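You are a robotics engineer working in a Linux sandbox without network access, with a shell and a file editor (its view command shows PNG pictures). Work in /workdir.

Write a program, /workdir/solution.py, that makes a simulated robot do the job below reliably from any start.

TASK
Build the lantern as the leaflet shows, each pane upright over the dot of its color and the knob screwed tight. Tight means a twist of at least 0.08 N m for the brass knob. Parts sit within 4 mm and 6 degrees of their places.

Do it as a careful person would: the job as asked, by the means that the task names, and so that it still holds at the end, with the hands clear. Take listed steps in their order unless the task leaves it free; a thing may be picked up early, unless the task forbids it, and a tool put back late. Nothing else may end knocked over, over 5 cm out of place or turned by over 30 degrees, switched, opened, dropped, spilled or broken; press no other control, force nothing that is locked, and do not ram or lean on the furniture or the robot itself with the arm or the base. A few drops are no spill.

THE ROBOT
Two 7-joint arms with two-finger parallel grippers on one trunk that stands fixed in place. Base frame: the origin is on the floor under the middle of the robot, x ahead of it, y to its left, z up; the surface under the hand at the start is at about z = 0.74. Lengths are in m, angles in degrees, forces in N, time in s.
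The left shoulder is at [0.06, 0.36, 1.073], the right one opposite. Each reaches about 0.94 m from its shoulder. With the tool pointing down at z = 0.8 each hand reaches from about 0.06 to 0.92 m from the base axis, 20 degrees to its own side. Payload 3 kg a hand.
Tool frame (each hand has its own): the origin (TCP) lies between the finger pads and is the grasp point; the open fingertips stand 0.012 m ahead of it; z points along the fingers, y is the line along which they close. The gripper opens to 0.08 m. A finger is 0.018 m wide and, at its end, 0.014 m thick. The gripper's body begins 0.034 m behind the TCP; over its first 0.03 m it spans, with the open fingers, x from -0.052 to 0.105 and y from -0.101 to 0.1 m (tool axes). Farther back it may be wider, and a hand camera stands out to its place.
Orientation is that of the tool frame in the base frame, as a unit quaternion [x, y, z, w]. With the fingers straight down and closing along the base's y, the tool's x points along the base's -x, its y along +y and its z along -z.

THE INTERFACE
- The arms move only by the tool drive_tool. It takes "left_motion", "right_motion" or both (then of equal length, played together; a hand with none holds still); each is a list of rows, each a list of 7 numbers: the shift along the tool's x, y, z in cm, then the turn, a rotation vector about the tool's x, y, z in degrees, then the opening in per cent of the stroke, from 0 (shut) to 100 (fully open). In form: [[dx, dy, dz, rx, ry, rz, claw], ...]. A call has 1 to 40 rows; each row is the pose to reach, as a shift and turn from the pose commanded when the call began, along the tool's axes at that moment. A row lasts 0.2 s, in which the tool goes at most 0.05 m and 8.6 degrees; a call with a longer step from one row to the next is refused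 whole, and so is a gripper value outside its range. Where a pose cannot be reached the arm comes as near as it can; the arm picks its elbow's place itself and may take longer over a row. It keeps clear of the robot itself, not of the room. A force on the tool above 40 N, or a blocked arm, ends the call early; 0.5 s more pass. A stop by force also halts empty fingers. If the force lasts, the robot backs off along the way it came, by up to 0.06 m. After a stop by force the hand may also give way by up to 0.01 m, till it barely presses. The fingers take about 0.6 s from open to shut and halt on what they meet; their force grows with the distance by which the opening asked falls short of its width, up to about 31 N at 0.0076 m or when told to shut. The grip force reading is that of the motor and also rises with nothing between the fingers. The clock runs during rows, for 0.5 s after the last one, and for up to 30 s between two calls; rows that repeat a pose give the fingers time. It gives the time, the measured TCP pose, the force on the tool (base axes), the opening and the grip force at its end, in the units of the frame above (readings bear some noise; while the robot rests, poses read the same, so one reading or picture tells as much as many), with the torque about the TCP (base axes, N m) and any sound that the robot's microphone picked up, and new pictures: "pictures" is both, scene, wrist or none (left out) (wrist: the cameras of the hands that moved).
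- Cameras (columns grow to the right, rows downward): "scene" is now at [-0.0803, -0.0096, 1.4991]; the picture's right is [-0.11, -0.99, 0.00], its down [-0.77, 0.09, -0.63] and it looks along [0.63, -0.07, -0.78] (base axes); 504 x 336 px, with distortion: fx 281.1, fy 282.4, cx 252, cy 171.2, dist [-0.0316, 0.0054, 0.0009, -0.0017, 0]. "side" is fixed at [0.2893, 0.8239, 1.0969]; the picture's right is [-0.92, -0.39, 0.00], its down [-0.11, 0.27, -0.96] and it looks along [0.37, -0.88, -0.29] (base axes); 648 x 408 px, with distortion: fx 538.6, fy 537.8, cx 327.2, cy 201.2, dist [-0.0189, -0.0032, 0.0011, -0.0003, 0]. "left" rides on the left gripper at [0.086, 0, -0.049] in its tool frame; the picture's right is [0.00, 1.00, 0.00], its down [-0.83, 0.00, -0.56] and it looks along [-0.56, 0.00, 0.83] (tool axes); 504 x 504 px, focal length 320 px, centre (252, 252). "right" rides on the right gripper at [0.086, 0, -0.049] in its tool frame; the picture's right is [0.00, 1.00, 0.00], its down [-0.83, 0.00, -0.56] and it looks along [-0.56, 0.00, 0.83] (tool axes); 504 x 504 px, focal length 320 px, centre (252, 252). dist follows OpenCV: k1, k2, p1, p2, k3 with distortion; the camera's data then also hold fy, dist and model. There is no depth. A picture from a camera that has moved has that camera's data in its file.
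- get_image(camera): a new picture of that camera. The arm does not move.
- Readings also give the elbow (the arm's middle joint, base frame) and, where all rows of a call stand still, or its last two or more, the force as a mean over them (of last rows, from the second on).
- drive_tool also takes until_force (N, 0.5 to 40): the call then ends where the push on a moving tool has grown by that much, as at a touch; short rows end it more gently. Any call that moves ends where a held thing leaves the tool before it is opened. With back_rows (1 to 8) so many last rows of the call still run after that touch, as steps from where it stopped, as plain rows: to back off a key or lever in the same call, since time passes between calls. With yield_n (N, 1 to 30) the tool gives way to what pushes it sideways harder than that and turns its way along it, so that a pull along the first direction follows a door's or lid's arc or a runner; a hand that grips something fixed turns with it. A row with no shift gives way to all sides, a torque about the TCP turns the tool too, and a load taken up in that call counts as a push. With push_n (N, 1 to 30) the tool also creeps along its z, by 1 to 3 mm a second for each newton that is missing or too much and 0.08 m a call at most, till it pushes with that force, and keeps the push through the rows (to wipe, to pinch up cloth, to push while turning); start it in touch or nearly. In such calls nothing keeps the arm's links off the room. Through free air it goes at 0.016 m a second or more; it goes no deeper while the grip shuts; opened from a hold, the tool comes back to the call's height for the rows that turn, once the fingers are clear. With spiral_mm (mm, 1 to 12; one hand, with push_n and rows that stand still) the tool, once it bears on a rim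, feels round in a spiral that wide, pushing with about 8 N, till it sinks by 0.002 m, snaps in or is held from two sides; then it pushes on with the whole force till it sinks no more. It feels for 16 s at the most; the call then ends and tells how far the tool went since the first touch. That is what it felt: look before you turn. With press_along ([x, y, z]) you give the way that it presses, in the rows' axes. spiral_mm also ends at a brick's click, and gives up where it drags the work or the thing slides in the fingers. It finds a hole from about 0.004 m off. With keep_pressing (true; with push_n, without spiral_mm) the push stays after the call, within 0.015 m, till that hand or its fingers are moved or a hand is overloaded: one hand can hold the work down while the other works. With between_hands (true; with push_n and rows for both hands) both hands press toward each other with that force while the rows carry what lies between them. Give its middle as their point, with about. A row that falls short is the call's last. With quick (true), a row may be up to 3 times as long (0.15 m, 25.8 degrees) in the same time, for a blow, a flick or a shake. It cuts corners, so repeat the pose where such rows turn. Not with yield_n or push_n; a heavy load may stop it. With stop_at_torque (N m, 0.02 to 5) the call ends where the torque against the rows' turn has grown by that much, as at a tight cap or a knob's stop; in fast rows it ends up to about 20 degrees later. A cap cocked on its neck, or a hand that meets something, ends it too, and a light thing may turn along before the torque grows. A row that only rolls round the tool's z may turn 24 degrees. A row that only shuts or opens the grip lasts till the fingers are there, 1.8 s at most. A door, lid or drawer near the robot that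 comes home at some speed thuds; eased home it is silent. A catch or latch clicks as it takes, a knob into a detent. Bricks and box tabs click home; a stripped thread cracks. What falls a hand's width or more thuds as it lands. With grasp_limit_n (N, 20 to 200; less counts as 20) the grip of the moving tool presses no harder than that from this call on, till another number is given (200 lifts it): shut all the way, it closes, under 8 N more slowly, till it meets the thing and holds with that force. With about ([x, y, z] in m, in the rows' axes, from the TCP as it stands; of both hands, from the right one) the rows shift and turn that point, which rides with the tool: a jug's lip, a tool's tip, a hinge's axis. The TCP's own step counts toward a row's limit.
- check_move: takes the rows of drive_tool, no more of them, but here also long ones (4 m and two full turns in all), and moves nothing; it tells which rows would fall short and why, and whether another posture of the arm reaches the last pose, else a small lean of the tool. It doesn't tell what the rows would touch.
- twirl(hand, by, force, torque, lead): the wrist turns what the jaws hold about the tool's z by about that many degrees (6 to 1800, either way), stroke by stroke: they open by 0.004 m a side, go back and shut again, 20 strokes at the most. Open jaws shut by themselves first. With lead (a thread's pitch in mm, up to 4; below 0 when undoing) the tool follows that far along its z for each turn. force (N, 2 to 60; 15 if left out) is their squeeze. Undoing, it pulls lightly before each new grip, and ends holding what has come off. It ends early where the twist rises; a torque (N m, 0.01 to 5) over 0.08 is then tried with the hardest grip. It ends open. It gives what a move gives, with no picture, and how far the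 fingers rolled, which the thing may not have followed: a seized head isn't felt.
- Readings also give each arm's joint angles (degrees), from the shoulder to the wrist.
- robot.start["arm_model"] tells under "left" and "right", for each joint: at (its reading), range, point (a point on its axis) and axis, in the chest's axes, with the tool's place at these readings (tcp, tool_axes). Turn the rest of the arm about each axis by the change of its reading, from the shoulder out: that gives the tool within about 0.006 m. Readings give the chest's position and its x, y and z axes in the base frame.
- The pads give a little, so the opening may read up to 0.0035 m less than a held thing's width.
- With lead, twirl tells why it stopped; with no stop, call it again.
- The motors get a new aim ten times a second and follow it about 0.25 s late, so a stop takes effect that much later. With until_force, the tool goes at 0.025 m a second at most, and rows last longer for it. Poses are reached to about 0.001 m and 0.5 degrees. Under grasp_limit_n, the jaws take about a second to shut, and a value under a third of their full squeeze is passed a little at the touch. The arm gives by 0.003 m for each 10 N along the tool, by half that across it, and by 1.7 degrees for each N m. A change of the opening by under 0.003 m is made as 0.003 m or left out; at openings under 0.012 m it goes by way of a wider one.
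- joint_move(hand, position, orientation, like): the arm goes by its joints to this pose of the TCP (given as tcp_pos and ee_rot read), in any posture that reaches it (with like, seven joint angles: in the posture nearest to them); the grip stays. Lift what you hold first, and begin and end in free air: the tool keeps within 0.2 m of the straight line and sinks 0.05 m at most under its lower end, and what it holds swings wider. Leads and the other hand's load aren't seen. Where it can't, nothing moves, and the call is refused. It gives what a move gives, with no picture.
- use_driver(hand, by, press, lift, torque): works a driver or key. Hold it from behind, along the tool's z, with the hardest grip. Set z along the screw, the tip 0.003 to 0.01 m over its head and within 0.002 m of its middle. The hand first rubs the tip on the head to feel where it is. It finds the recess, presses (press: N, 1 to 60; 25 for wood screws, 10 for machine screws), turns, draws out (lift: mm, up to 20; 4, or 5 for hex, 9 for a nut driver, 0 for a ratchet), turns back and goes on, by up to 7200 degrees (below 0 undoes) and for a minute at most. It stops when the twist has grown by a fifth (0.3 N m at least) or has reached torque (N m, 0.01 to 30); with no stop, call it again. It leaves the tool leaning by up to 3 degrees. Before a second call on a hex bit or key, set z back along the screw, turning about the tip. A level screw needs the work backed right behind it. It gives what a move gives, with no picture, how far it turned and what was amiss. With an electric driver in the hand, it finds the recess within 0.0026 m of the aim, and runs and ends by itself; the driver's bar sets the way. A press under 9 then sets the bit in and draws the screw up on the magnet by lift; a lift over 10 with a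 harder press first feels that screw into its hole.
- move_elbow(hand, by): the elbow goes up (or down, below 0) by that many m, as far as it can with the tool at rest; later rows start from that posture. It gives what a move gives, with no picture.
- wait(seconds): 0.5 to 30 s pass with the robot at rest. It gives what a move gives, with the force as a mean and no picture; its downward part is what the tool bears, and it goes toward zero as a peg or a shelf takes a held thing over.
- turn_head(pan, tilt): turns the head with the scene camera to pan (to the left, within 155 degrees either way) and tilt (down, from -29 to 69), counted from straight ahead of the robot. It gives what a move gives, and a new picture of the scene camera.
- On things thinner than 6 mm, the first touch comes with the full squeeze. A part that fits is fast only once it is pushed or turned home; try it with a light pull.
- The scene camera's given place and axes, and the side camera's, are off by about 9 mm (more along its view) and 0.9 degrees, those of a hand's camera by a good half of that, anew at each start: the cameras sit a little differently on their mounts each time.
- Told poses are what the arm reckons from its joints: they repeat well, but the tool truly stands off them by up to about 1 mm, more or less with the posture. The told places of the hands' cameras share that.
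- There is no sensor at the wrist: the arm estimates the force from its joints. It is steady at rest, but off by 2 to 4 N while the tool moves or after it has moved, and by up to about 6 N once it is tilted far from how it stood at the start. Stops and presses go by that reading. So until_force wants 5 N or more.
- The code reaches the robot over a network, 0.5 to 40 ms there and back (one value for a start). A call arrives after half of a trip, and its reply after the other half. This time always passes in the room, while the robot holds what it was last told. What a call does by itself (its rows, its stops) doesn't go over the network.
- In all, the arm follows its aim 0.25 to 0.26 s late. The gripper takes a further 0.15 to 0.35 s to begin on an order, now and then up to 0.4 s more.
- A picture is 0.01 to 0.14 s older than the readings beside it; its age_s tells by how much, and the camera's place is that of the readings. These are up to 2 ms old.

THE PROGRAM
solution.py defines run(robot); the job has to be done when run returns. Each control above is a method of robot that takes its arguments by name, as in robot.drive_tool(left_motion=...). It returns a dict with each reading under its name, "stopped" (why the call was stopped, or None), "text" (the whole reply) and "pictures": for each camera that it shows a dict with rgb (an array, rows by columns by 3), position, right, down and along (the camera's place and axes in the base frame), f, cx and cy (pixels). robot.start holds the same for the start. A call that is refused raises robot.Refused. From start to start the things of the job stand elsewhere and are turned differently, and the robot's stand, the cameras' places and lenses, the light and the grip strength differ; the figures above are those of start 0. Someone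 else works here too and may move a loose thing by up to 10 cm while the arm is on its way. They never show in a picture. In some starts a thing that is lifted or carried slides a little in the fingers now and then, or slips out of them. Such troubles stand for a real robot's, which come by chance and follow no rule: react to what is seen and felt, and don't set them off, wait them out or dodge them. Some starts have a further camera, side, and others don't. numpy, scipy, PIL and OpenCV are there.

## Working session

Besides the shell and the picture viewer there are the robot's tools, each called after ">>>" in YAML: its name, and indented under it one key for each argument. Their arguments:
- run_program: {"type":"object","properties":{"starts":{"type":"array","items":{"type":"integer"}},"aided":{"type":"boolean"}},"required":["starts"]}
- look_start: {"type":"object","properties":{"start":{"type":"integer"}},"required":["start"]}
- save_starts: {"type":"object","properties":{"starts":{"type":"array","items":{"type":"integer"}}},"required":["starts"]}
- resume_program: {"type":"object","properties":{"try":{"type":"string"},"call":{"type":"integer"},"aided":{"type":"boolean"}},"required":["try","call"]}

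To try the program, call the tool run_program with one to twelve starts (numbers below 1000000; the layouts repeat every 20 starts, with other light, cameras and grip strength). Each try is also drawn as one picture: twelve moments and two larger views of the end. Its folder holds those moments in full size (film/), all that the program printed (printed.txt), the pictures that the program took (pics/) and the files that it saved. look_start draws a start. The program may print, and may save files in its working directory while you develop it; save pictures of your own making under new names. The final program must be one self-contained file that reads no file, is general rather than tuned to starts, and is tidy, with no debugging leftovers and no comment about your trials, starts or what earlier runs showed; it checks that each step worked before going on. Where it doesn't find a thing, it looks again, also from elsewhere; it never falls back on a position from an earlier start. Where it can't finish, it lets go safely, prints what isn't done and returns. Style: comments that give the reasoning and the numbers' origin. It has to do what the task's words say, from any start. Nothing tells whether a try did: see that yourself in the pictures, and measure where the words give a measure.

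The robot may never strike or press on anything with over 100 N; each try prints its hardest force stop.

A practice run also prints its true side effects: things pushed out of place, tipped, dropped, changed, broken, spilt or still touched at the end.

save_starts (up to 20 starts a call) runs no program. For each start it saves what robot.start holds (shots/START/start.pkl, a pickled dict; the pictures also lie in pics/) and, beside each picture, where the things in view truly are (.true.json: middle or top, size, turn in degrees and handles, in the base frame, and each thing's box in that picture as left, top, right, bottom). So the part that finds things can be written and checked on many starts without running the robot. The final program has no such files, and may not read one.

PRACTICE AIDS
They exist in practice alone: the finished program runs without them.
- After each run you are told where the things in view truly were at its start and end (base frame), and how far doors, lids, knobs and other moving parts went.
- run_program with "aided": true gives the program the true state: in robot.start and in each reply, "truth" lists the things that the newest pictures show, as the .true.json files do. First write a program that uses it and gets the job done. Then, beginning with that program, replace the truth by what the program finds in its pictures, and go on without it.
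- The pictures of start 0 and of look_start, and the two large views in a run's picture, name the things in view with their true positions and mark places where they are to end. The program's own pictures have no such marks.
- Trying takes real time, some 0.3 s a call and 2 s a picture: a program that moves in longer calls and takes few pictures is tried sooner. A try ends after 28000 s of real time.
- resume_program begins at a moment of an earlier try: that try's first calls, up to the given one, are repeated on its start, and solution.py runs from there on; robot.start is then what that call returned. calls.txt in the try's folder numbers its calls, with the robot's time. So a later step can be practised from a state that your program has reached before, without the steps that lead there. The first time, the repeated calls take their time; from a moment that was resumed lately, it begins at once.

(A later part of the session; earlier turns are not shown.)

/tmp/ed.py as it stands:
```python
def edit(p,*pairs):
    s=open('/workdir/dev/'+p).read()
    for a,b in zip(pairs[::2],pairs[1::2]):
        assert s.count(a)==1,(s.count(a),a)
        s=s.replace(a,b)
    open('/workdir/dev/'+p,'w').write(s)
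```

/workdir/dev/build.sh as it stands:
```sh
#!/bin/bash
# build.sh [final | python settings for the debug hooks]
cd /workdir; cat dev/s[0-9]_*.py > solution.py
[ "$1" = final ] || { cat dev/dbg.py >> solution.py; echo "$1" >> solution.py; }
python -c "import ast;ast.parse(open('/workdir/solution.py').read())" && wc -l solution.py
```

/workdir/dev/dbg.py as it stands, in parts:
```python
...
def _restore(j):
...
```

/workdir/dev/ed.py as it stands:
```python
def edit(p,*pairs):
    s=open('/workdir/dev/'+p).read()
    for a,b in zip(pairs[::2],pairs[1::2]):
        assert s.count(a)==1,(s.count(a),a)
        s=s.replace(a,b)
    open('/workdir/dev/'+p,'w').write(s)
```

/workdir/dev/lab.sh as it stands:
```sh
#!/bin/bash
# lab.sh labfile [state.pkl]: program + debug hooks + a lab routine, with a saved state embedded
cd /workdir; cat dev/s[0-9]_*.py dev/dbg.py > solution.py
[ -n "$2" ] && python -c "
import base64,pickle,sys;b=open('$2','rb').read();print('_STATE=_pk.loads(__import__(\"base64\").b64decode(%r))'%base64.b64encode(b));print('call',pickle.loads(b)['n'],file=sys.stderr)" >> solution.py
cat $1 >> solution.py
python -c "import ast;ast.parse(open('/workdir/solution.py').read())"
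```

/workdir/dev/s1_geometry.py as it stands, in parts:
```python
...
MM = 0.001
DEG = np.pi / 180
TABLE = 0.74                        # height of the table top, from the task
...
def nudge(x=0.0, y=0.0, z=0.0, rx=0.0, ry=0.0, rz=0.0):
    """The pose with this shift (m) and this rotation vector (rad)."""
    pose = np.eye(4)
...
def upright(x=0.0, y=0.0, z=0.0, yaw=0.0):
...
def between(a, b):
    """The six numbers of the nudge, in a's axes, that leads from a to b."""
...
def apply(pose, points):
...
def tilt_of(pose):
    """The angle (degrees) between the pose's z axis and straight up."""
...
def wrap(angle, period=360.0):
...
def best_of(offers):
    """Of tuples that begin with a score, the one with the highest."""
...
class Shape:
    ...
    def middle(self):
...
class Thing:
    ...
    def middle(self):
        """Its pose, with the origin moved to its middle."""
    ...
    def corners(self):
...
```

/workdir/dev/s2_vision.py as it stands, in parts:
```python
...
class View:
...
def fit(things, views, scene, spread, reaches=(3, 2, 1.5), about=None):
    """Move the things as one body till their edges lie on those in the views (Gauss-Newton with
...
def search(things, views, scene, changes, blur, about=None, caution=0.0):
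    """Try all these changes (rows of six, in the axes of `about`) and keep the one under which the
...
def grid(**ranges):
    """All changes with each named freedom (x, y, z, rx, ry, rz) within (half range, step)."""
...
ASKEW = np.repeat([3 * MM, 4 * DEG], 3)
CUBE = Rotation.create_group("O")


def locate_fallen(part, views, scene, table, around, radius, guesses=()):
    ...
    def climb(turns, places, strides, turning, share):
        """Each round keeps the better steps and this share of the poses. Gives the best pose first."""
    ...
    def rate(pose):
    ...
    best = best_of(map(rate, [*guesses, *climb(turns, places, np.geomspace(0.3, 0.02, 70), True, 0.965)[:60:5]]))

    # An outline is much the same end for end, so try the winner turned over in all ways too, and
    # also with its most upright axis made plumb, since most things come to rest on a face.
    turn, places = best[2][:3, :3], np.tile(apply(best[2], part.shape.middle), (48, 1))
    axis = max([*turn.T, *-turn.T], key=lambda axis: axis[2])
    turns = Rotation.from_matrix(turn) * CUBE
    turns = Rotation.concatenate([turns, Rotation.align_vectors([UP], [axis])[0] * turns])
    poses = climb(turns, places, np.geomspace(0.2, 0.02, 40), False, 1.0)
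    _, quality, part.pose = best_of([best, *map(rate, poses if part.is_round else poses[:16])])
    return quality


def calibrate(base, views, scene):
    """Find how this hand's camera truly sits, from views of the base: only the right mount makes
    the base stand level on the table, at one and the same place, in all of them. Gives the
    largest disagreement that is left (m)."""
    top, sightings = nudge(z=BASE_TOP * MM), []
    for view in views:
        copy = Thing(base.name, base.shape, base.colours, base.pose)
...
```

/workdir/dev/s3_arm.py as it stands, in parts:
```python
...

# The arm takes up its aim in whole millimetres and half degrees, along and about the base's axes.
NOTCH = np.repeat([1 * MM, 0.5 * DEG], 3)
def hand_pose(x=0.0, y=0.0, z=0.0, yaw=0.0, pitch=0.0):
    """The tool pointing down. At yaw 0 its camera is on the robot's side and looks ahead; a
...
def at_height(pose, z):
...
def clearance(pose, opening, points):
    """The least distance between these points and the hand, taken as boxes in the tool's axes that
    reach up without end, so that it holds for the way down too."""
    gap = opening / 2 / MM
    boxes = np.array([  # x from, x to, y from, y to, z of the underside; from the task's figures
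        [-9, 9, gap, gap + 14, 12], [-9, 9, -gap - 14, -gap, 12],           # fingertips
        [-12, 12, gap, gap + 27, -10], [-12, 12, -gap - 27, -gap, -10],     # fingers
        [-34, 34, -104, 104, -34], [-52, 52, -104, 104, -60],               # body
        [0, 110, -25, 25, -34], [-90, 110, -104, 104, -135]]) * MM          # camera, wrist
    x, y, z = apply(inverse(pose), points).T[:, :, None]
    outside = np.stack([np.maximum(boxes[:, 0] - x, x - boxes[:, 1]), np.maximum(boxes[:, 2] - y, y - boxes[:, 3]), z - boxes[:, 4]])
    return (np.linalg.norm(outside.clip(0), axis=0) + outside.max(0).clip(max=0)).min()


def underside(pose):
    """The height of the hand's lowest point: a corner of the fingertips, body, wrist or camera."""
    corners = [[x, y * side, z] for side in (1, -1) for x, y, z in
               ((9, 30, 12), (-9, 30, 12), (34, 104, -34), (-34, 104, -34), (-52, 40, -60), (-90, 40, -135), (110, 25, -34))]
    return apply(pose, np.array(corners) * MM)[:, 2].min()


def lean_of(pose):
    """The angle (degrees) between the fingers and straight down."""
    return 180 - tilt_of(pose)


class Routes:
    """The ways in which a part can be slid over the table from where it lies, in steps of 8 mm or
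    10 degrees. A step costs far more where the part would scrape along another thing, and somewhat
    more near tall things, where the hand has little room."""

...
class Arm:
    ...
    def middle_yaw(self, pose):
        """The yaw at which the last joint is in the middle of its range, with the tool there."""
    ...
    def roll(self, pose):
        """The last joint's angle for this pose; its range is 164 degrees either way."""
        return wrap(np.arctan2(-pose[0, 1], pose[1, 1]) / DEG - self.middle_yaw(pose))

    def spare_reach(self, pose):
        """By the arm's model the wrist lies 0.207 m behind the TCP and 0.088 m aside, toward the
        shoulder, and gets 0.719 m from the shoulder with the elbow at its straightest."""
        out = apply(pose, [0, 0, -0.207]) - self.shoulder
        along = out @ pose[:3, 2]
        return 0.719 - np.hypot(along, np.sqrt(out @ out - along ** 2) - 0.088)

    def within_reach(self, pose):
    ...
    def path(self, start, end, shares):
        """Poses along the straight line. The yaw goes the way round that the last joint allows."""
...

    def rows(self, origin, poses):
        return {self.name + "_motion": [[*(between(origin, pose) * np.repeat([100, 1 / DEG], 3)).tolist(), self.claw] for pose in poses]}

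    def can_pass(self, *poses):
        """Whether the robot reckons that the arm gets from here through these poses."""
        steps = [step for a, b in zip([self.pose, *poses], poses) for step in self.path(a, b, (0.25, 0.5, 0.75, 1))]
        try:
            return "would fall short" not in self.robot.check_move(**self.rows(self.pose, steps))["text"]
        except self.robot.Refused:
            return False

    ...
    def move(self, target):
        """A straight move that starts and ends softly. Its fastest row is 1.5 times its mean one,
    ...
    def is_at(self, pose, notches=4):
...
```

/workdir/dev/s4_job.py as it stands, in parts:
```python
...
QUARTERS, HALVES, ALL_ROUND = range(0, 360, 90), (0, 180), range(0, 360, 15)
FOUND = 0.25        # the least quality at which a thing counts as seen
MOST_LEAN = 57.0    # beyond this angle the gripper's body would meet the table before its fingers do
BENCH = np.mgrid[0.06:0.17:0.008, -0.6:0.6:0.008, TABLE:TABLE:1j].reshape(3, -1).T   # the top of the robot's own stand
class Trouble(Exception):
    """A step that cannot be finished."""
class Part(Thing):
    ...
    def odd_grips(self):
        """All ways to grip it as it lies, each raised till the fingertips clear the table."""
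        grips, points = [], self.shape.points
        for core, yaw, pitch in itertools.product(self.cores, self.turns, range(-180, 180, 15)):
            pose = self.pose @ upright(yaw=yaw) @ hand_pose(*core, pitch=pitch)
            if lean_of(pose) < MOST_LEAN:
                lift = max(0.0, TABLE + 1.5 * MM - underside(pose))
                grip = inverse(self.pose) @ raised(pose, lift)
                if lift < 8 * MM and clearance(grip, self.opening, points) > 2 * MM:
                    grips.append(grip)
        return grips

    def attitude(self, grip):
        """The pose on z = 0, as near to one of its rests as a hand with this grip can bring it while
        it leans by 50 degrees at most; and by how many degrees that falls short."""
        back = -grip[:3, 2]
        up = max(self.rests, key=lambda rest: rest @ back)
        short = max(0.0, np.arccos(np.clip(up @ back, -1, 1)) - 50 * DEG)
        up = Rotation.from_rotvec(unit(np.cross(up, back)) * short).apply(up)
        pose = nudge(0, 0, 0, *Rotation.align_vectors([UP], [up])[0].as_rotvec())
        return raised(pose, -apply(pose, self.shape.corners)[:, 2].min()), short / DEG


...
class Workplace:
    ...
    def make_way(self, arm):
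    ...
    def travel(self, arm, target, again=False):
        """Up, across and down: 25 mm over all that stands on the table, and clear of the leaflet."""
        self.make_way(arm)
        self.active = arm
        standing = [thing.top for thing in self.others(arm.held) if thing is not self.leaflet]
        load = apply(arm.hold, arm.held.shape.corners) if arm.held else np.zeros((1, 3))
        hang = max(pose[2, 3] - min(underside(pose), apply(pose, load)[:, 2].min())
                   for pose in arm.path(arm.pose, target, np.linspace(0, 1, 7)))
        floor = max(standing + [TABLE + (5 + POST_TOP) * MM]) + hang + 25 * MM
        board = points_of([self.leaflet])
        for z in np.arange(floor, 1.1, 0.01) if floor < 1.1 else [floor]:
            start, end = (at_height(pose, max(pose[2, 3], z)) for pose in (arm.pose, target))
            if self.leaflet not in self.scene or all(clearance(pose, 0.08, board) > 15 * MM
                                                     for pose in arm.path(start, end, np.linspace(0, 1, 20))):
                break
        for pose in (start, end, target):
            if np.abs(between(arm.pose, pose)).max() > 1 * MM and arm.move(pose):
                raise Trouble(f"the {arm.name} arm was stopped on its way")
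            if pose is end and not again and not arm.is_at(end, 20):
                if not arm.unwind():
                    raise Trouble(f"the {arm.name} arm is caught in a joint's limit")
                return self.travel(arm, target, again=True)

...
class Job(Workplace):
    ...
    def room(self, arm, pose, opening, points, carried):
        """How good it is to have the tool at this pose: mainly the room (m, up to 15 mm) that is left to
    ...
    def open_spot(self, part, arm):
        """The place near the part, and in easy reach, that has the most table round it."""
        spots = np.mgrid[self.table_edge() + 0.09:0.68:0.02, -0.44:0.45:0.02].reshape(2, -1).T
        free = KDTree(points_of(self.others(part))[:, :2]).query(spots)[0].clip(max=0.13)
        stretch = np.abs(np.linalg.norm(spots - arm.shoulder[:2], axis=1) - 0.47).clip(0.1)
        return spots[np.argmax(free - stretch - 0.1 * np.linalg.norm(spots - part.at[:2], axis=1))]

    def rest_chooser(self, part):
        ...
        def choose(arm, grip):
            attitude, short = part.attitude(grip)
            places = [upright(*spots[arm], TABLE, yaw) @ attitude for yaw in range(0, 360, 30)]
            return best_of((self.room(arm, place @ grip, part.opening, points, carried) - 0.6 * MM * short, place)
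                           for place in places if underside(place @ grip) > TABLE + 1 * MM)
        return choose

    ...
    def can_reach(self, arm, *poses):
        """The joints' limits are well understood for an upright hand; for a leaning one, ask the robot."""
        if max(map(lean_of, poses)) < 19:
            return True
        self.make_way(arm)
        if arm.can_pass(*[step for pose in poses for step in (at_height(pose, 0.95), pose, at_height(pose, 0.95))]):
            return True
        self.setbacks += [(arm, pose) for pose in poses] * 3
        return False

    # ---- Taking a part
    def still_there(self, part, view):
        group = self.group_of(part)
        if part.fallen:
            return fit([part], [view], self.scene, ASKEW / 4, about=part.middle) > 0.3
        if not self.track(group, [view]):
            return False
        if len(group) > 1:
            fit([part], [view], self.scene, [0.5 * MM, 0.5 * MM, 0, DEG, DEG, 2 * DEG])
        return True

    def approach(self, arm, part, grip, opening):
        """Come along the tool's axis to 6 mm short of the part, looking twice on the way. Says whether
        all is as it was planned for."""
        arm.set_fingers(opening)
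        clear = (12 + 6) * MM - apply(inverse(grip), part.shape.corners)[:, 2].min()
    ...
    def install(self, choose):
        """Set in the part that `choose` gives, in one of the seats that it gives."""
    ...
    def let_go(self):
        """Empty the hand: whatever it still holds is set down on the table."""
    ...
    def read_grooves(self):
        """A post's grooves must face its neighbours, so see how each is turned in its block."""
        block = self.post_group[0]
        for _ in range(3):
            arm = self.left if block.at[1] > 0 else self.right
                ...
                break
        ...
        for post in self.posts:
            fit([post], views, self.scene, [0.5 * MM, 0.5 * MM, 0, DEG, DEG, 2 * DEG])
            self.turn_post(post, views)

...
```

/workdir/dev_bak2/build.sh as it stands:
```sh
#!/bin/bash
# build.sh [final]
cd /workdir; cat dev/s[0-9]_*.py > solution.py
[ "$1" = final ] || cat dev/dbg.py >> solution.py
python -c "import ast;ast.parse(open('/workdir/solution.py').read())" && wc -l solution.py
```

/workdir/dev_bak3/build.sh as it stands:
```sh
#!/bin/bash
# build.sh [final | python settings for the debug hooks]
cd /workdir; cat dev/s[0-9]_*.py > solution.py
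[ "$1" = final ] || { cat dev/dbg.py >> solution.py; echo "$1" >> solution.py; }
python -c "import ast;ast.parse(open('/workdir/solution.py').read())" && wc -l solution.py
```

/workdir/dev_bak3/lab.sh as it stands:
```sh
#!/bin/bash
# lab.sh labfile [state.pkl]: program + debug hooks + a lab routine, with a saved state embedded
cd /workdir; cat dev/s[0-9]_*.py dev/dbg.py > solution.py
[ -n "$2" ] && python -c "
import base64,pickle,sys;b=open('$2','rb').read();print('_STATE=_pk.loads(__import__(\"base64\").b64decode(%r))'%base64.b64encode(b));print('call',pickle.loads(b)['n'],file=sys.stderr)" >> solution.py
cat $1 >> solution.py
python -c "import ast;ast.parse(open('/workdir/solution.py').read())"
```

```bash
cd /workdir; cat dev/see.py | head -40; python dev/see.py 052_start2 3 500 42:post 43:post 44:post 46:post 52:post 69:post
```

```text
# see.py RUN cols size idx[:names][:b][:n]...   overlays of recorded views (b: poses before the fit, n: no overlay)
exec(open('/workdir/dev/tools.py').read())
SH={'base':base_shape(),'top frame':frame_shape(),'roof':roof_shape(),'cup':cup_shape(),'tea light':light_shape(),'knob':knob_shape(),'post':post_shape(),'post block':block_shape(100,30,20),'pane block':block_shape(55,80,18),'leaflet':leaflet_shape()}
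PS=pane_shape()
def load(run): return pickle.load(open(glob.glob(f'/workdir/runs/{run}*/rec.pkl')[0] if not os.path.isdir(f'/workdir/runs/{run}') else f'/workdir/runs/{run}/rec.pkl','rb'))
def view_of(r,key='scene'):
    c=Camera(); c.mount=r['mount']; c.grey=r['grey']; T=r['told']
    v=View(dict(right=T[:3,0],down=T[:3,1],along=T[:3,2],position=T[:3,3],f=r['f'],cx=252,cy=252,rgb=cv2.imdecode(r['jpg'],1)[...,::-1]),c,r['tool'],r['width'])
    return v,[Thing(n,SH.get(n,PS),(),p) for n,p in r.get(key,r['before'])]
if __name__=='__main__':
    rec=load(sys.argv[1]); ims=[]
    for a in sys.argv[4:]:
        a=a.split(':'); v,sc=view_of(rec[int(a[0])],'before' if 'b' in a[2:] else 'scene')
        size=int(sys.argv[3])
        if len(a)>1 and a[1][:1].isdigit():
            x0,y0,w=map(int,a[1].split(',')); k=size/w
            o=cv2.resize(v.rgb[y0:y0+w,x0:x0+w,::-1].astype(np.uint8),(size,size),interpolation=cv2.INTER_CUBIC)
            if 'n' not in a[2:]:
                for u in (v.project(v.edges_of(sc,sc)[0])-[x0,y0]+.5)*k-.5: cv2.circle(o,(int(round(u[0])),int(round(u[1]))),1,(0,255,0),-1)
        else:
            th=[t for t in sc if len(a)<2 or not a[1] or any(n in t.name for n in a[1].split('+'))]
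            o=overlay(v,th,sc,size,len(a)>1 and bool(a[1])) if 'n' not in a[2:] else cv2.resize(v.rgb[...,::-1].astype(np.uint8),(size,size))
        ims.append(label(o,a[0]))
    sheet(ims,int(sys.argv[2]))
def crop(run,i,x0,y0,w,key='scene',size=500,gain=1.3,h=None):
    v,sc=view_of(load(run)[i],key or 'scene'); k=size/w
    o=cv2.resize(np.clip(v.rgb[y0:y0+w,x0:x0+w,::-1]*gain,0,255).astype(np.uint8),(size,size),interpolation=cv2.INTER_CUBIC)
    if key:
        for u in (v.project(v.edges_of(sc,sc)[0])-[x0,y0]+.5)*k-.5: cv2.circle(o,(int(round(u[0])),int(round(u[1]))),1,(0,0,255),-1)
    return label(o,run[-7:]+' %d %s'%(i,key))
def at(run,i,name,p,w,key=None,size=450,gain=1.5,k=0):
    v,sc=view_of(load(run)[i]); th=[t for t in sc if name in t.name][k]
    u=v.project(apply(th.pose,np.array(p)*MM)); x0,y0=np.clip(u-w/2,0,504-w).astype(int)
    return crop(run,i,x0,y0,w,key,size,gain)
def held(run,i,p,w,key=None,size=500,gain=1.5):
    r=load(run)[i]; v,sc=view_of(r); th=min([t for t in sc if t.name==r['held']],key=lambda t:np.linalg.norm(apply(t.pose,t.shape.corners).mean(0)-v.fingers.at))
    s=np.sign(apply(inverse(th.pose),v.pose[:3,3])[0]); p=np.array(p)*[s,1,1]
    u=v.project(apply(th.pose,p*MM)); x0,y0=np.clip(u-w/2,0,504-w).astype(int)
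    return crop(run,i,x0,y0,w,key,size,gain)
```

View /tmp/a.png

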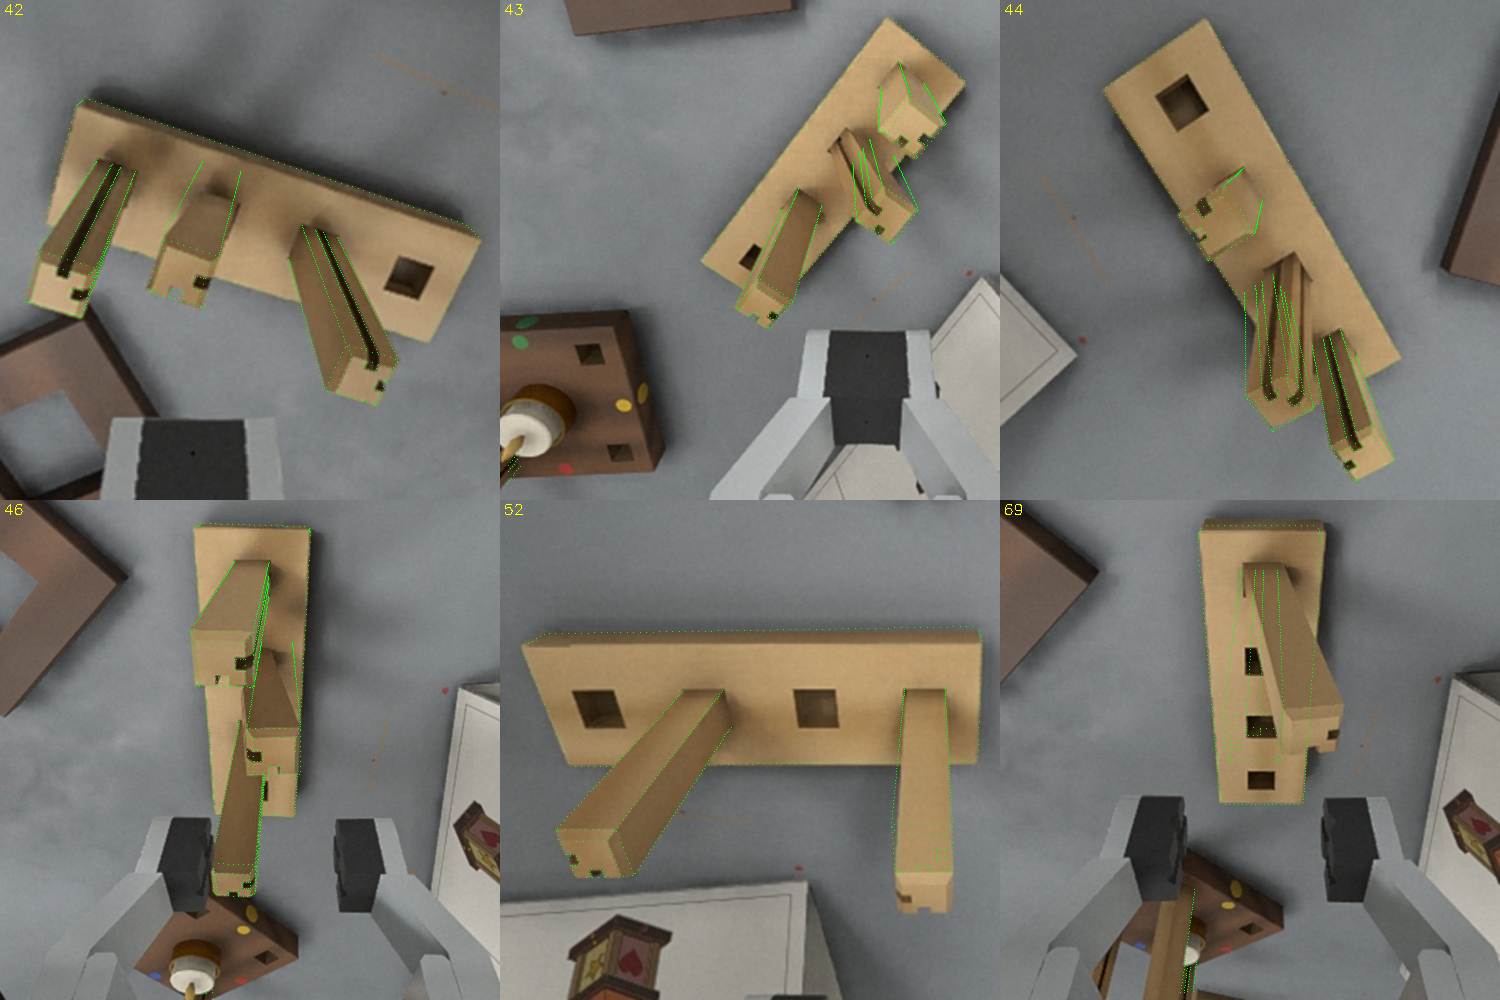

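```bash
cd /workdir/dev; python - <<'E'
from ed import edit
edit('s2_vision.py','''    poses = climb(turns, places, np.geomspace(0.2, 0.02, 40), False, 1.0)
    _, quality, part.pose = best_of([best, *map(rate, poses if part.is_round else poses[:16])])
    return quality
''','''    poses = climb(turns, places, np.geomspace(0.2, 0.02, 40), False, 1.0)
    best = best_of([best, *map(rate, poses if part.is_round else poses[:16])])

    # A long part may have matched at one end only: swing it about each.
    for end in (0, 2 * part.shape.middle[2]):
        part.pose = best[2]
        search([part], views, others, TILTS, 1.2, part.pose @ nudge(z=end))
        best = best_of([best, rate(part.pose)])
    _, quality, part.pose = best
    return quality
''','''CUBE = Rotation.create_group("O")
''','''TILTS = grid(rx=(12 * DEG, DEG), ry=(12 * DEG, DEG))
CUBE = Rotation.create_group("O")
''')
edit('s3_arm.py','''    return (np.linalg.norm(outside.clip(0), axis=0) + outside.max(0).clip(max=0)).min()
''','''    least = (np.linalg.norm(outside.clip(0), axis=0) + outside.max(0).clip(max=0)).min()
    if lean_of(pose) > 28:      # then the wrist comes down among the things
        least = min(least, np.hypot(np.hypot(x, y) - WRIST_ASIDE, z + WRIST_BACK).min() - WRIST_RADIUS)
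    return least
''','''    """The height of the hand's lowest point: a corner of the fingertips, body, wrist or camera."""
''','''    """The height of the hand's lowest point: a corner of the fingertips, body or camera, or the wrist."""
''','''    return apply(pose, np.array(corners) * MM)[:, 2].min()
''','''    wrist = apply(pose, [0, 0, -WRIST_BACK])[2] - WRIST_ASIDE * np.sin(lean_of(pose) * DEG) - WRIST_RADIUS
    return min(wrist, apply(pose, np.array(corners) * MM)[:, 2].min())
''','''# The arm takes up its aim''','''# By the arm's model the wrist joint lies this far behind the TCP and aside of the tool's axis.
WRIST_BACK, WRIST_ASIDE, WRIST_RADIUS = 0.207, 0.088, 0.06

# The arm takes up its aim''','''        """By the arm's model the wrist lies 0.207 m behind the TCP and 0.088 m aside, toward the
        shoulder, and gets 0.719 m from the shoulder with the elbow at its straightest."""
        out = apply(pose, [0, 0, -0.207]) - self.shoulder
        along = out @ pose[:3, 2]
        return 0.719 - np.hypot(along, np.sqrt(out @ out - along ** 2) - 0.088)
''','''        """With the elbow at its straightest, the wrist is 0.719 m from the shoulder."""
        out = apply(pose, [0, 0, -WRIST_BACK]) - self.shoulder
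        along = out @ pose[:3, 2]
        return 0.719 - np.hypot(along, np.sqrt(out @ out - along ** 2) - WRIST_ASIDE)
''','''    return 180 - tilt_of(pose)
''','''    return 180 - tilt_of(pose)


def closing_yaw(pose):
    """The hand's yaw, told by the line along which its fingers close."""
    return np.arctan2(-pose[0, 1], pose[1, 1]) / DEG
''','''        return wrap(np.arctan2(-pose[0, 1], pose[1, 1]) / DEG - self.middle_yaw(pose))
''','''        return wrap(closing_yaw(pose) - self.middle_yaw(pose))
''','''    def rows(self, origin, poses):''','''    def crossing(self, target, z):
        """The corners of the way from here to the target that goes across at the height z or over it.
        A hand that leans far is set upright for that, since it would wind the arm up as it turns."""
        start, end = (at_height(pose, max(pose[2, 3], z)) for pose in (self.pose, target))
        plumb = [hand_pose(*pose[:3, 3], closing_yaw(pose)) if lean_of(pose) > 28 else pose for pose in (start, end)]
        return [start, *plumb, end, target]

    def rows(self, origin, poses):''','''    def can_pass(self, *poses):
        """Whether the robot reckons that the arm gets from here through these poses."""
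        steps = [step for a, b in zip([self.pose, *poses], poses) for step in self.path(a, b, (0.25, 0.5, 0.75, 1))]
        try:
            return "would fall short" not in self.robot.check_move(**self.rows(self.pose, steps))["text"]
''','''    def along(self, corners, count):
        """So many poses on each leg of the way from here through these corners."""
        return [pose for a, b in zip([self.pose, *corners], corners) for pose in self.path(a, b, np.arange(1, count + 1) / count)]

    def can_pass(self, corners):
        """Whether the robot reckons that the arm gets from here through these poses."""
        try:
            return "would fall short" not in self.robot.check_move(**self.rows(self.pose, self.along(corners, 4)))["text"]
''')
edit('s4_job.py','''        hang = max(pose[2, 3] - min(underside(pose), apply(pose, load)[:, 2].min())
                   for pose in arm.path(arm.pose, target, np.linspace(0, 1, 7)))
''','''        hang = max(pose[2, 3] - min(underside(pose), apply(pose, load)[:, 2].min()) for pose in arm.along(arm.crossing(target, 0), 5))
''','''            start, end = (at_height(pose, max(pose[2, 3], z)) for pose in (arm.pose, target))
            if self.leaflet not in self.scene or all(clearance(pose, 0.08, board) > 15 * MM
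                                                     for pose in arm.path(start, end, np.linspace(0, 1, 20))):
                break
        for pose in (start, end, target):
            if np.abs(between(arm.pose, pose)).max() > 1 * MM and arm.move(pose):
                raise Trouble(f"the {arm.name} arm was stopped on its way")
            if pose is end and not again and not arm.is_at(end, 20):
''','''            corners = arm.crossing(target, z)
            if self.leaflet not in self.scene or all(clearance(pose, 0.08, board) > 15 * MM for pose in arm.along(corners[:-1], 12)[11:]):
                break
        for pose in corners:
            if not arm.is_at(pose, 1) and arm.move(pose):
                raise Trouble(f"the {arm.name} arm was stopped on its way")
            if pose is not target and pose is not corners[0] and not again and not arm.is_at(pose, 20):
''','''        if max(map(lean_of, poses)) < 19:
            return True
        self.make_way(arm)
        if arm.can_pass(*[step for pose in poses for step in (at_height(pose, 0.95), pose, at_height(pose, 0.95))]):
            return True
        self.setbacks += [(arm, pose) for pose in poses] * 3
        return False
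''','''        for pose in poses:
            if lean_of(pose) > 19 and not arm.can_pass(arm.crossing(pose, 0.97)):
                self.setbacks += [(arm, pose)] * 3
                return False
        return True
''','''MOST_LEAN = 57.0    # beyond this angle the gripper's body would meet the table before its fingers do''','''MOST_LEAN = 62.0    # beyond this angle the wrist would meet the table before the fingers do''',
'''                lift = max(0.0, TABLE + 1.5 * MM - underside(pose))''','''                lift = max(0.0, TABLE + 2.5 * MM - underside(pose))''','if lift < 8 * MM and','if lift < 9 * MM and',
'''    def attitude(self, grip):
        """The pose on z = 0, as near to one of its rests as a hand with this grip can bring it while
        it leans by 50 degrees at most; and by how many degrees that falls short."""''','''    def attitude(self, grip, lean):
        """The pose on z = 0, as near to one of its rests as a hand with this grip can bring it while
        it leans by so many degrees at most; and by how many degrees that falls short."""''',
'- 50 * DEG)','- lean * DEG)',
'''            attitude, short = part.attitude(grip)
            places = [upright(*spots[arm], TABLE, yaw) @ attitude for yaw in range(0, 360, 30)]
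            return best_of((self.room(arm, place @ grip, part.opening, points, carried) - 0.6 * MM * short, place)
                           for place in places if underside(place @ grip) > TABLE + 1 * MM)
''','''            for lean in (60, 50, 40, 25):
                attitude, short = part.attitude(grip, lean)
                if underside(attitude @ grip) > 2 * MM:
                    break
            places = [upright(*spots[arm], TABLE, yaw) @ attitude for yaw in range(0, 360, 30)]
            return best_of((self.room(arm, place @ grip, part.opening, points, carried) - 0.6 * MM * short, place) for place in places)
''','''        if len(group) > 1:
            fit([part], [view], self.scene, [0.5 * MM, 0.5 * MM, 0, DEG, DEG, 2 * DEG])
        return True
''','''        if len(group) > 1:
            # A jolt may have left it leaning in its block.
            quality, stood = fit([part], [view], self.scene, IN_BLOCK), part.pose
            search([part], [view], self.scene, TILTS * [0, 0, 0, 1, part in self.posts, 0], 1.5)
            if fit([part], [view], self.scene, IN_BLOCK) < quality + 0.2:
                part.pose = stood
        return True
''','''            fit([post], views, self.scene, [0.5 * MM, 0.5 * MM, 0, DEG, DEG, 2 * DEG])
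''','''            fit([post], views, self.scene, IN_BLOCK)
''','''FOUND = 0.25 ''','''IN_BLOCK = [0.5 * MM, 0.5 * MM, 0, DEG, DEG, 2 * DEG]       # the play of a post or pane in its block
FOUND = 0.25 ''')
E
cd /workdir; python dev/fall.py 052_start2 post 42,43,44 2>&1 | tail -5; cat dev/fall.py
```

```text
_start2 [42, 43, 44] q 0.59 agree 166 [0.53 0.3  0.81] tilt 11 (was 6) low 5.0 6.6s
# fall.py RUN name[:k] first,second,third[@radius] ...   offline locate_fallen on recorded views
import sys; A=sys.argv[1:]; __name__='x'
exec(open('/workdir/dev/see.py').read())
COL={'base':['dark wood'],'top frame':['dark wood'],'roof':['copper'],'cup':['brass'],'knob':['brass'],'tea light':['white'],'post':['light wood'],'post block':['light wood'],'pane block':['light wood'],'leaflet':['paper']}
def case(run,name,idx,radius=0.05,edge=0.2,k=None):
    rec=load(run); views=[view_of(rec[i])[0] for i in idx]; sc=view_of(rec[idx[-1]])[1]
    for t in sc: t.colours=COL.get(t.name) or [t.name.split()[0]]
    c=[t for t in sc if t.name==name]
    if len(c)>1 and k is None:
        eye=views[-1].pose; k=np.argmin([np.linalg.norm(apply(inverse(eye),t.middle[:3,3])[:2]) for t in c])
    part=c[k or 0]; part.is_round=name in('cup','tea light','knob'); was=part.pose; t0=time.time()
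    q=locate_fallen(part,views,sc,Thing('table',table_shape(),pose=upright(edge,0,TABLE)),part.middle[:3,3],radius)
    print(run[-7:],idx,'q %.2f'%q,'agree %.0f'%agreement(part,views,sc),np.round(part.middle[:3,3],3),'tilt %.0f (was %.0f)'%(tilt_of(part.pose),tilt_of(was)),'low %.1f'%((part.corners[:,2].min()-TABLE)*1000),'%.1fs'%(time.time()-t0))
    return [label(overlay(v,[part],sc,250),i) for v,i in zip(views,idx)]
if A:
    ims=[]
    for a in A[2:]:
        a,*r=a.split('@'); ims+=case(A[0],A[1],[int(i) for i in a.split(',')],*map(float,r))[:3]
    sheet(ims,6)
```

```bash
cd /workdir/dev; python - <<'E'
from ed import edit
edit('s4_job.py','''        for pose in poses:
            if lean_of(pose) > 19 and not arm.can_pass(arm.crossing(pose, 0.97)):
''','''        for pose in (pose for pose in poses if lean_of(pose) > 19):
            self.make_way(arm)
            if not arm.can_pass(arm.crossing(pose, 0.97)):
''')
E
cat > l3.py <<'E'
def _LAB(robot):
    j=Job(robot); _restore(j); j.let_go()
    j.install(j.next_post)
    j.install(j.next_post)
E
cd /workdir; dev/lab.sh dev/l3.py runs/052_start4/state_f50.pkl
```

```text
call 256
```

>>> resume_program:
  try: "052_start4"
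  call: 256

```text
start 4: the program ran to its end; ended at 647 s after 184 calls; force stops 0; side effects: none; picture: runs/054_start4/film.png
truly, at the start (base frame, m): lantern base middle [0.51, -0.012, 0.752], turned 136.0 degrees; brass cup middle [0.296, -0.043, 0.75], turned -25.0 degrees; battery tea light middle [0.3, 0.026, 0.763], turned 100.0 degrees; grooved post middle [0.561, 0.326, 0.807], turned -88.0 degrees; grooved post middle [0.563, 0.276, 0.807], turned -178.0 degrees; grooved post middle [0.565, 0.226, 0.807], turned -88.0 degrees; grooved post middle [0.567, 0.176, 0.807], turned -178.0 degrees; red heart pane middle [0.597, -0.25, 0.794], turned -91.0 degrees; yellow star pane middle [0.517, -0.248, 0.794], turned -91.0 degrees; green fir pane middle [0.637, -0.251, 0.794], turned -91.0 degrees; blue flower pane middle [0.557, -0.249, 0.794], turned -91.0 degrees; top frame middle [0.405, 0.36, 0.749], turned -105.0 degrees; copper roof middle [0.384, -0.272, 0.771], turned 44.0 degrees; brass knob middle [0.358, 0.078, 0.755], turned 179.0 degrees; pane block middle [0.577, -0.25, 0.749], turned -91.0 degrees; post block middle [0.564, 0.251, 0.75], turned -88.0 degrees
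truly, at the end (base frame, m): lantern base middle [0.51, -0.012, 0.752], turned 136.0 degrees; brass cup middle [0.51, -0.012, 0.768], turned -54.0 degrees; battery tea light middle [0.51, -0.012, 0.785], turned 100.0 degrees; grooved post middle [0.509, 0.053, 0.809], turned -134.0 degrees; grooved post middle [0.575, -0.01, 0.809], turned -134.0 degrees; grooved post middle [0.565, 0.226, 0.807], turned -88.0 degrees; grooved post middle [0.511, -0.077, 0.809], turned 46.0 degrees; red heart pane middle [0.597, -0.25, 0.794], turned -91.0 degrees; yellow star pane middle [0.517, -0.248, 0.794], turned -91.0 degrees; green fir pane middle [0.637, -0.251, 0.794], turned -91.0 degrees; blue flower pane middle [0.557, -0.249, 0.794], turned -91.0 degrees; top frame middle [0.405, 0.36, 0.749], turned -105.0 degrees; copper roof middle [0.384, -0.272, 0.771], turned 44.0 degrees; brass knob middle [0.358, 0.078, 0.755], turned 179.0 degrees; post block middle [0.564, 0.251, 0.75], turned -88.0 degrees; leaflet middle [0.814, -0.087, 0.873], turned -100.0 degrees
#2 set post tilt 15; #8 set post tilt 15; #14 set post tilt 0
```

```bash
cd /workdir; grep -E "TAKE|CANNOT|EVENT|review|turn_post|seated|PUT|SOUND" runs/054_start4/log.txt | cut -c1-170; python dev/see.py 054_start4 3 500 15:post 16:post 17:post 19:post 22:post 24:post
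```

```text
 354.2 #-1 TAKE post right roll 57 lean 15/75 grip [7.3 0.1 88.0] [0.697 0.029 0.749]
 389.6 #2 EVENT set post tilt 15
 391.1 #2 SOUND ['heard: thud']
 418.4 #5    turn_post False
 418.4 #5  review post at [0.674 -0.405 0.749] tilt 89
 418.4 #5   CANNOT REACH right [('[0.652 -0.418 0.757]', '15'), ('[0.603 -0.427 0.829]', '60')]
 418.4 #5   CANNOT REACH right [('[0.630 -0.430 0.757]', '15'), ('[0.600 -0.421 0.853]', '60')]
 418.4 #5   CANNOT REACH right [('[0.674 -0.405 0.757]', '15'), ('[0.606 -0.433 0.804]', '60')]
 418.4 #5   CANNOT REACH right [('[0.696 -0.393 0.757]', '15'), ('[0.610 -0.438 0.780]', '60')]
 418.4 #5 TAKE post right roll -8 lean 15/75 grip [7.2 -0.1 113.1] [0.728 -0.374 0.749]
 459.2 #8 EVENT set post tilt 15
 483.7 #11    turn_post False
 483.7 #11  review post at [0.551 -0.404 0.750] tilt 90
 483.7 #11 TAKE post right roll -69 lean 45/45 grip [0.2 8.2 88.0] [0.497 -0.372 0.750]
 530.4 #14 EVENT set post tilt 0
 557.4 #17    turn_post False
 557.4 #17  review post at [0.490 -0.440 0.803] tilt 0
 557.4 #17 TAKE post right roll -5 lean 0/0 grip [0.0 0.0 113.0] [0.490 -0.440 0.740]
 571.7 #18    turn_post False
 574.0 #19    turn_post False
 604.6 #23    seated True [-0.0 0.0 -0.1][0.07 -0.01 -0.11]
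 604.6 #23  PUT post True
 604.6 #23 TAKE post left roll 52 lean 0/0 grip [0.0 0.0 113.0] [0.562 0.325 0.745]
 614.7 #24    turn_post False
 617.1 #25    turn_post False
 646.5 #29    seated True [0.0 -0.2 0.5][0.13 -0.00 -0.12]
 646.5 #29  PUT post True
```

View /tmp/a.png

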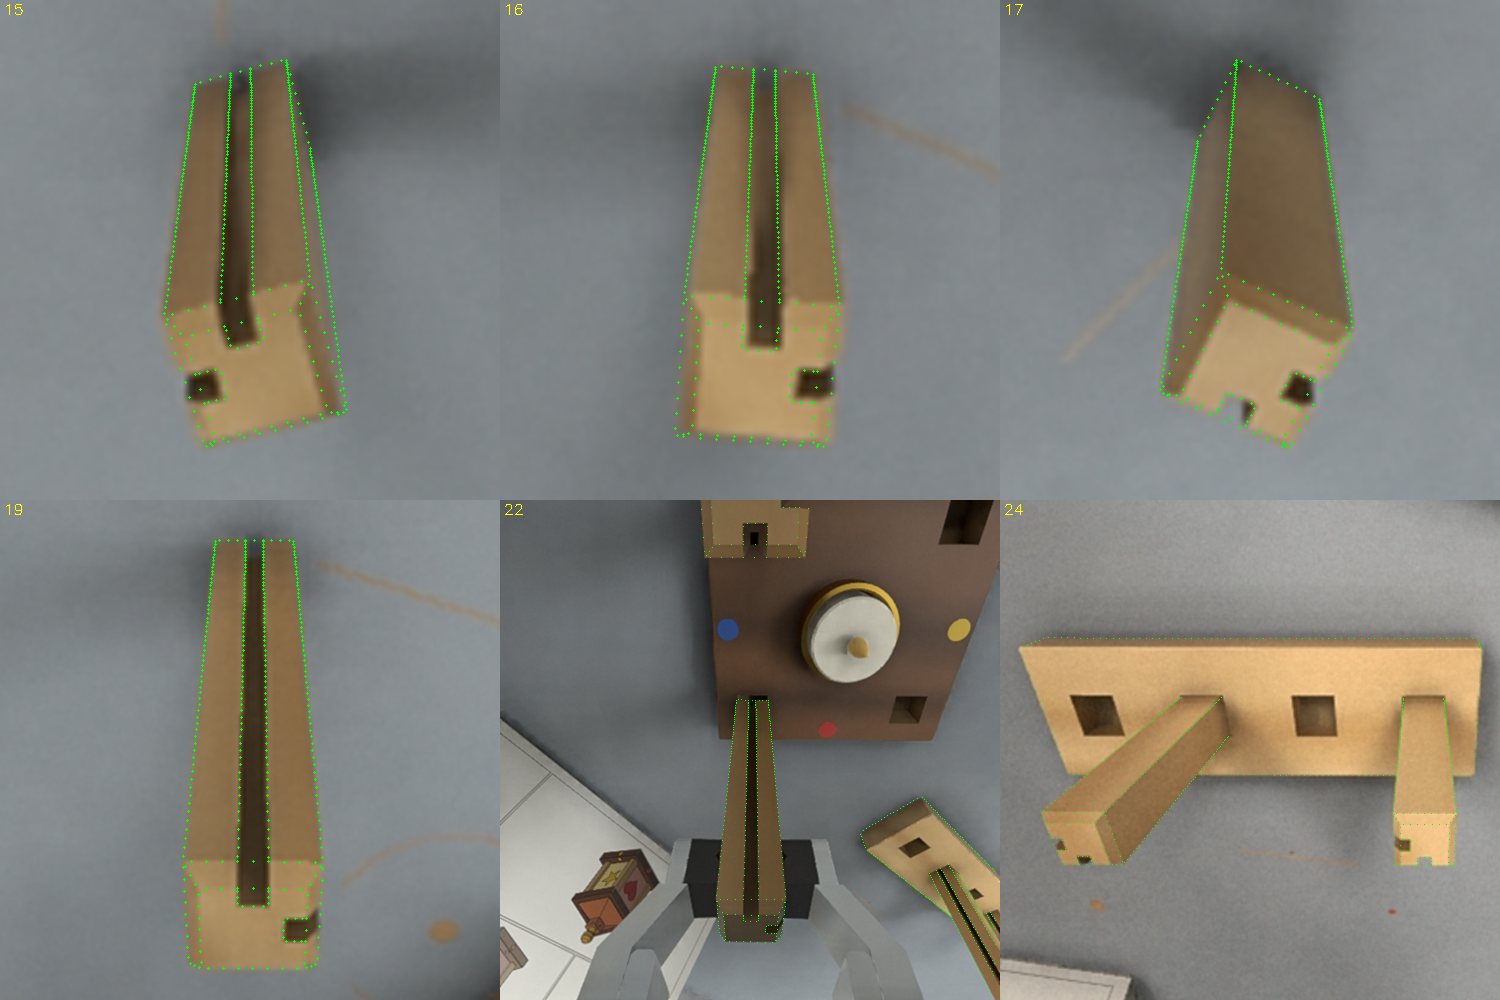

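```bash
cd /workdir; sed -i 's/- 0.47).clip(0.1)/- 0.47).clip(0.05)/' dev/s4_job.py; dev/build.sh "_P.update(p=0.6,only=['cup','light','frame','roof','knob'],t=(0.8,4.5),salt=2)"
```

```text
2004 solution.py
```

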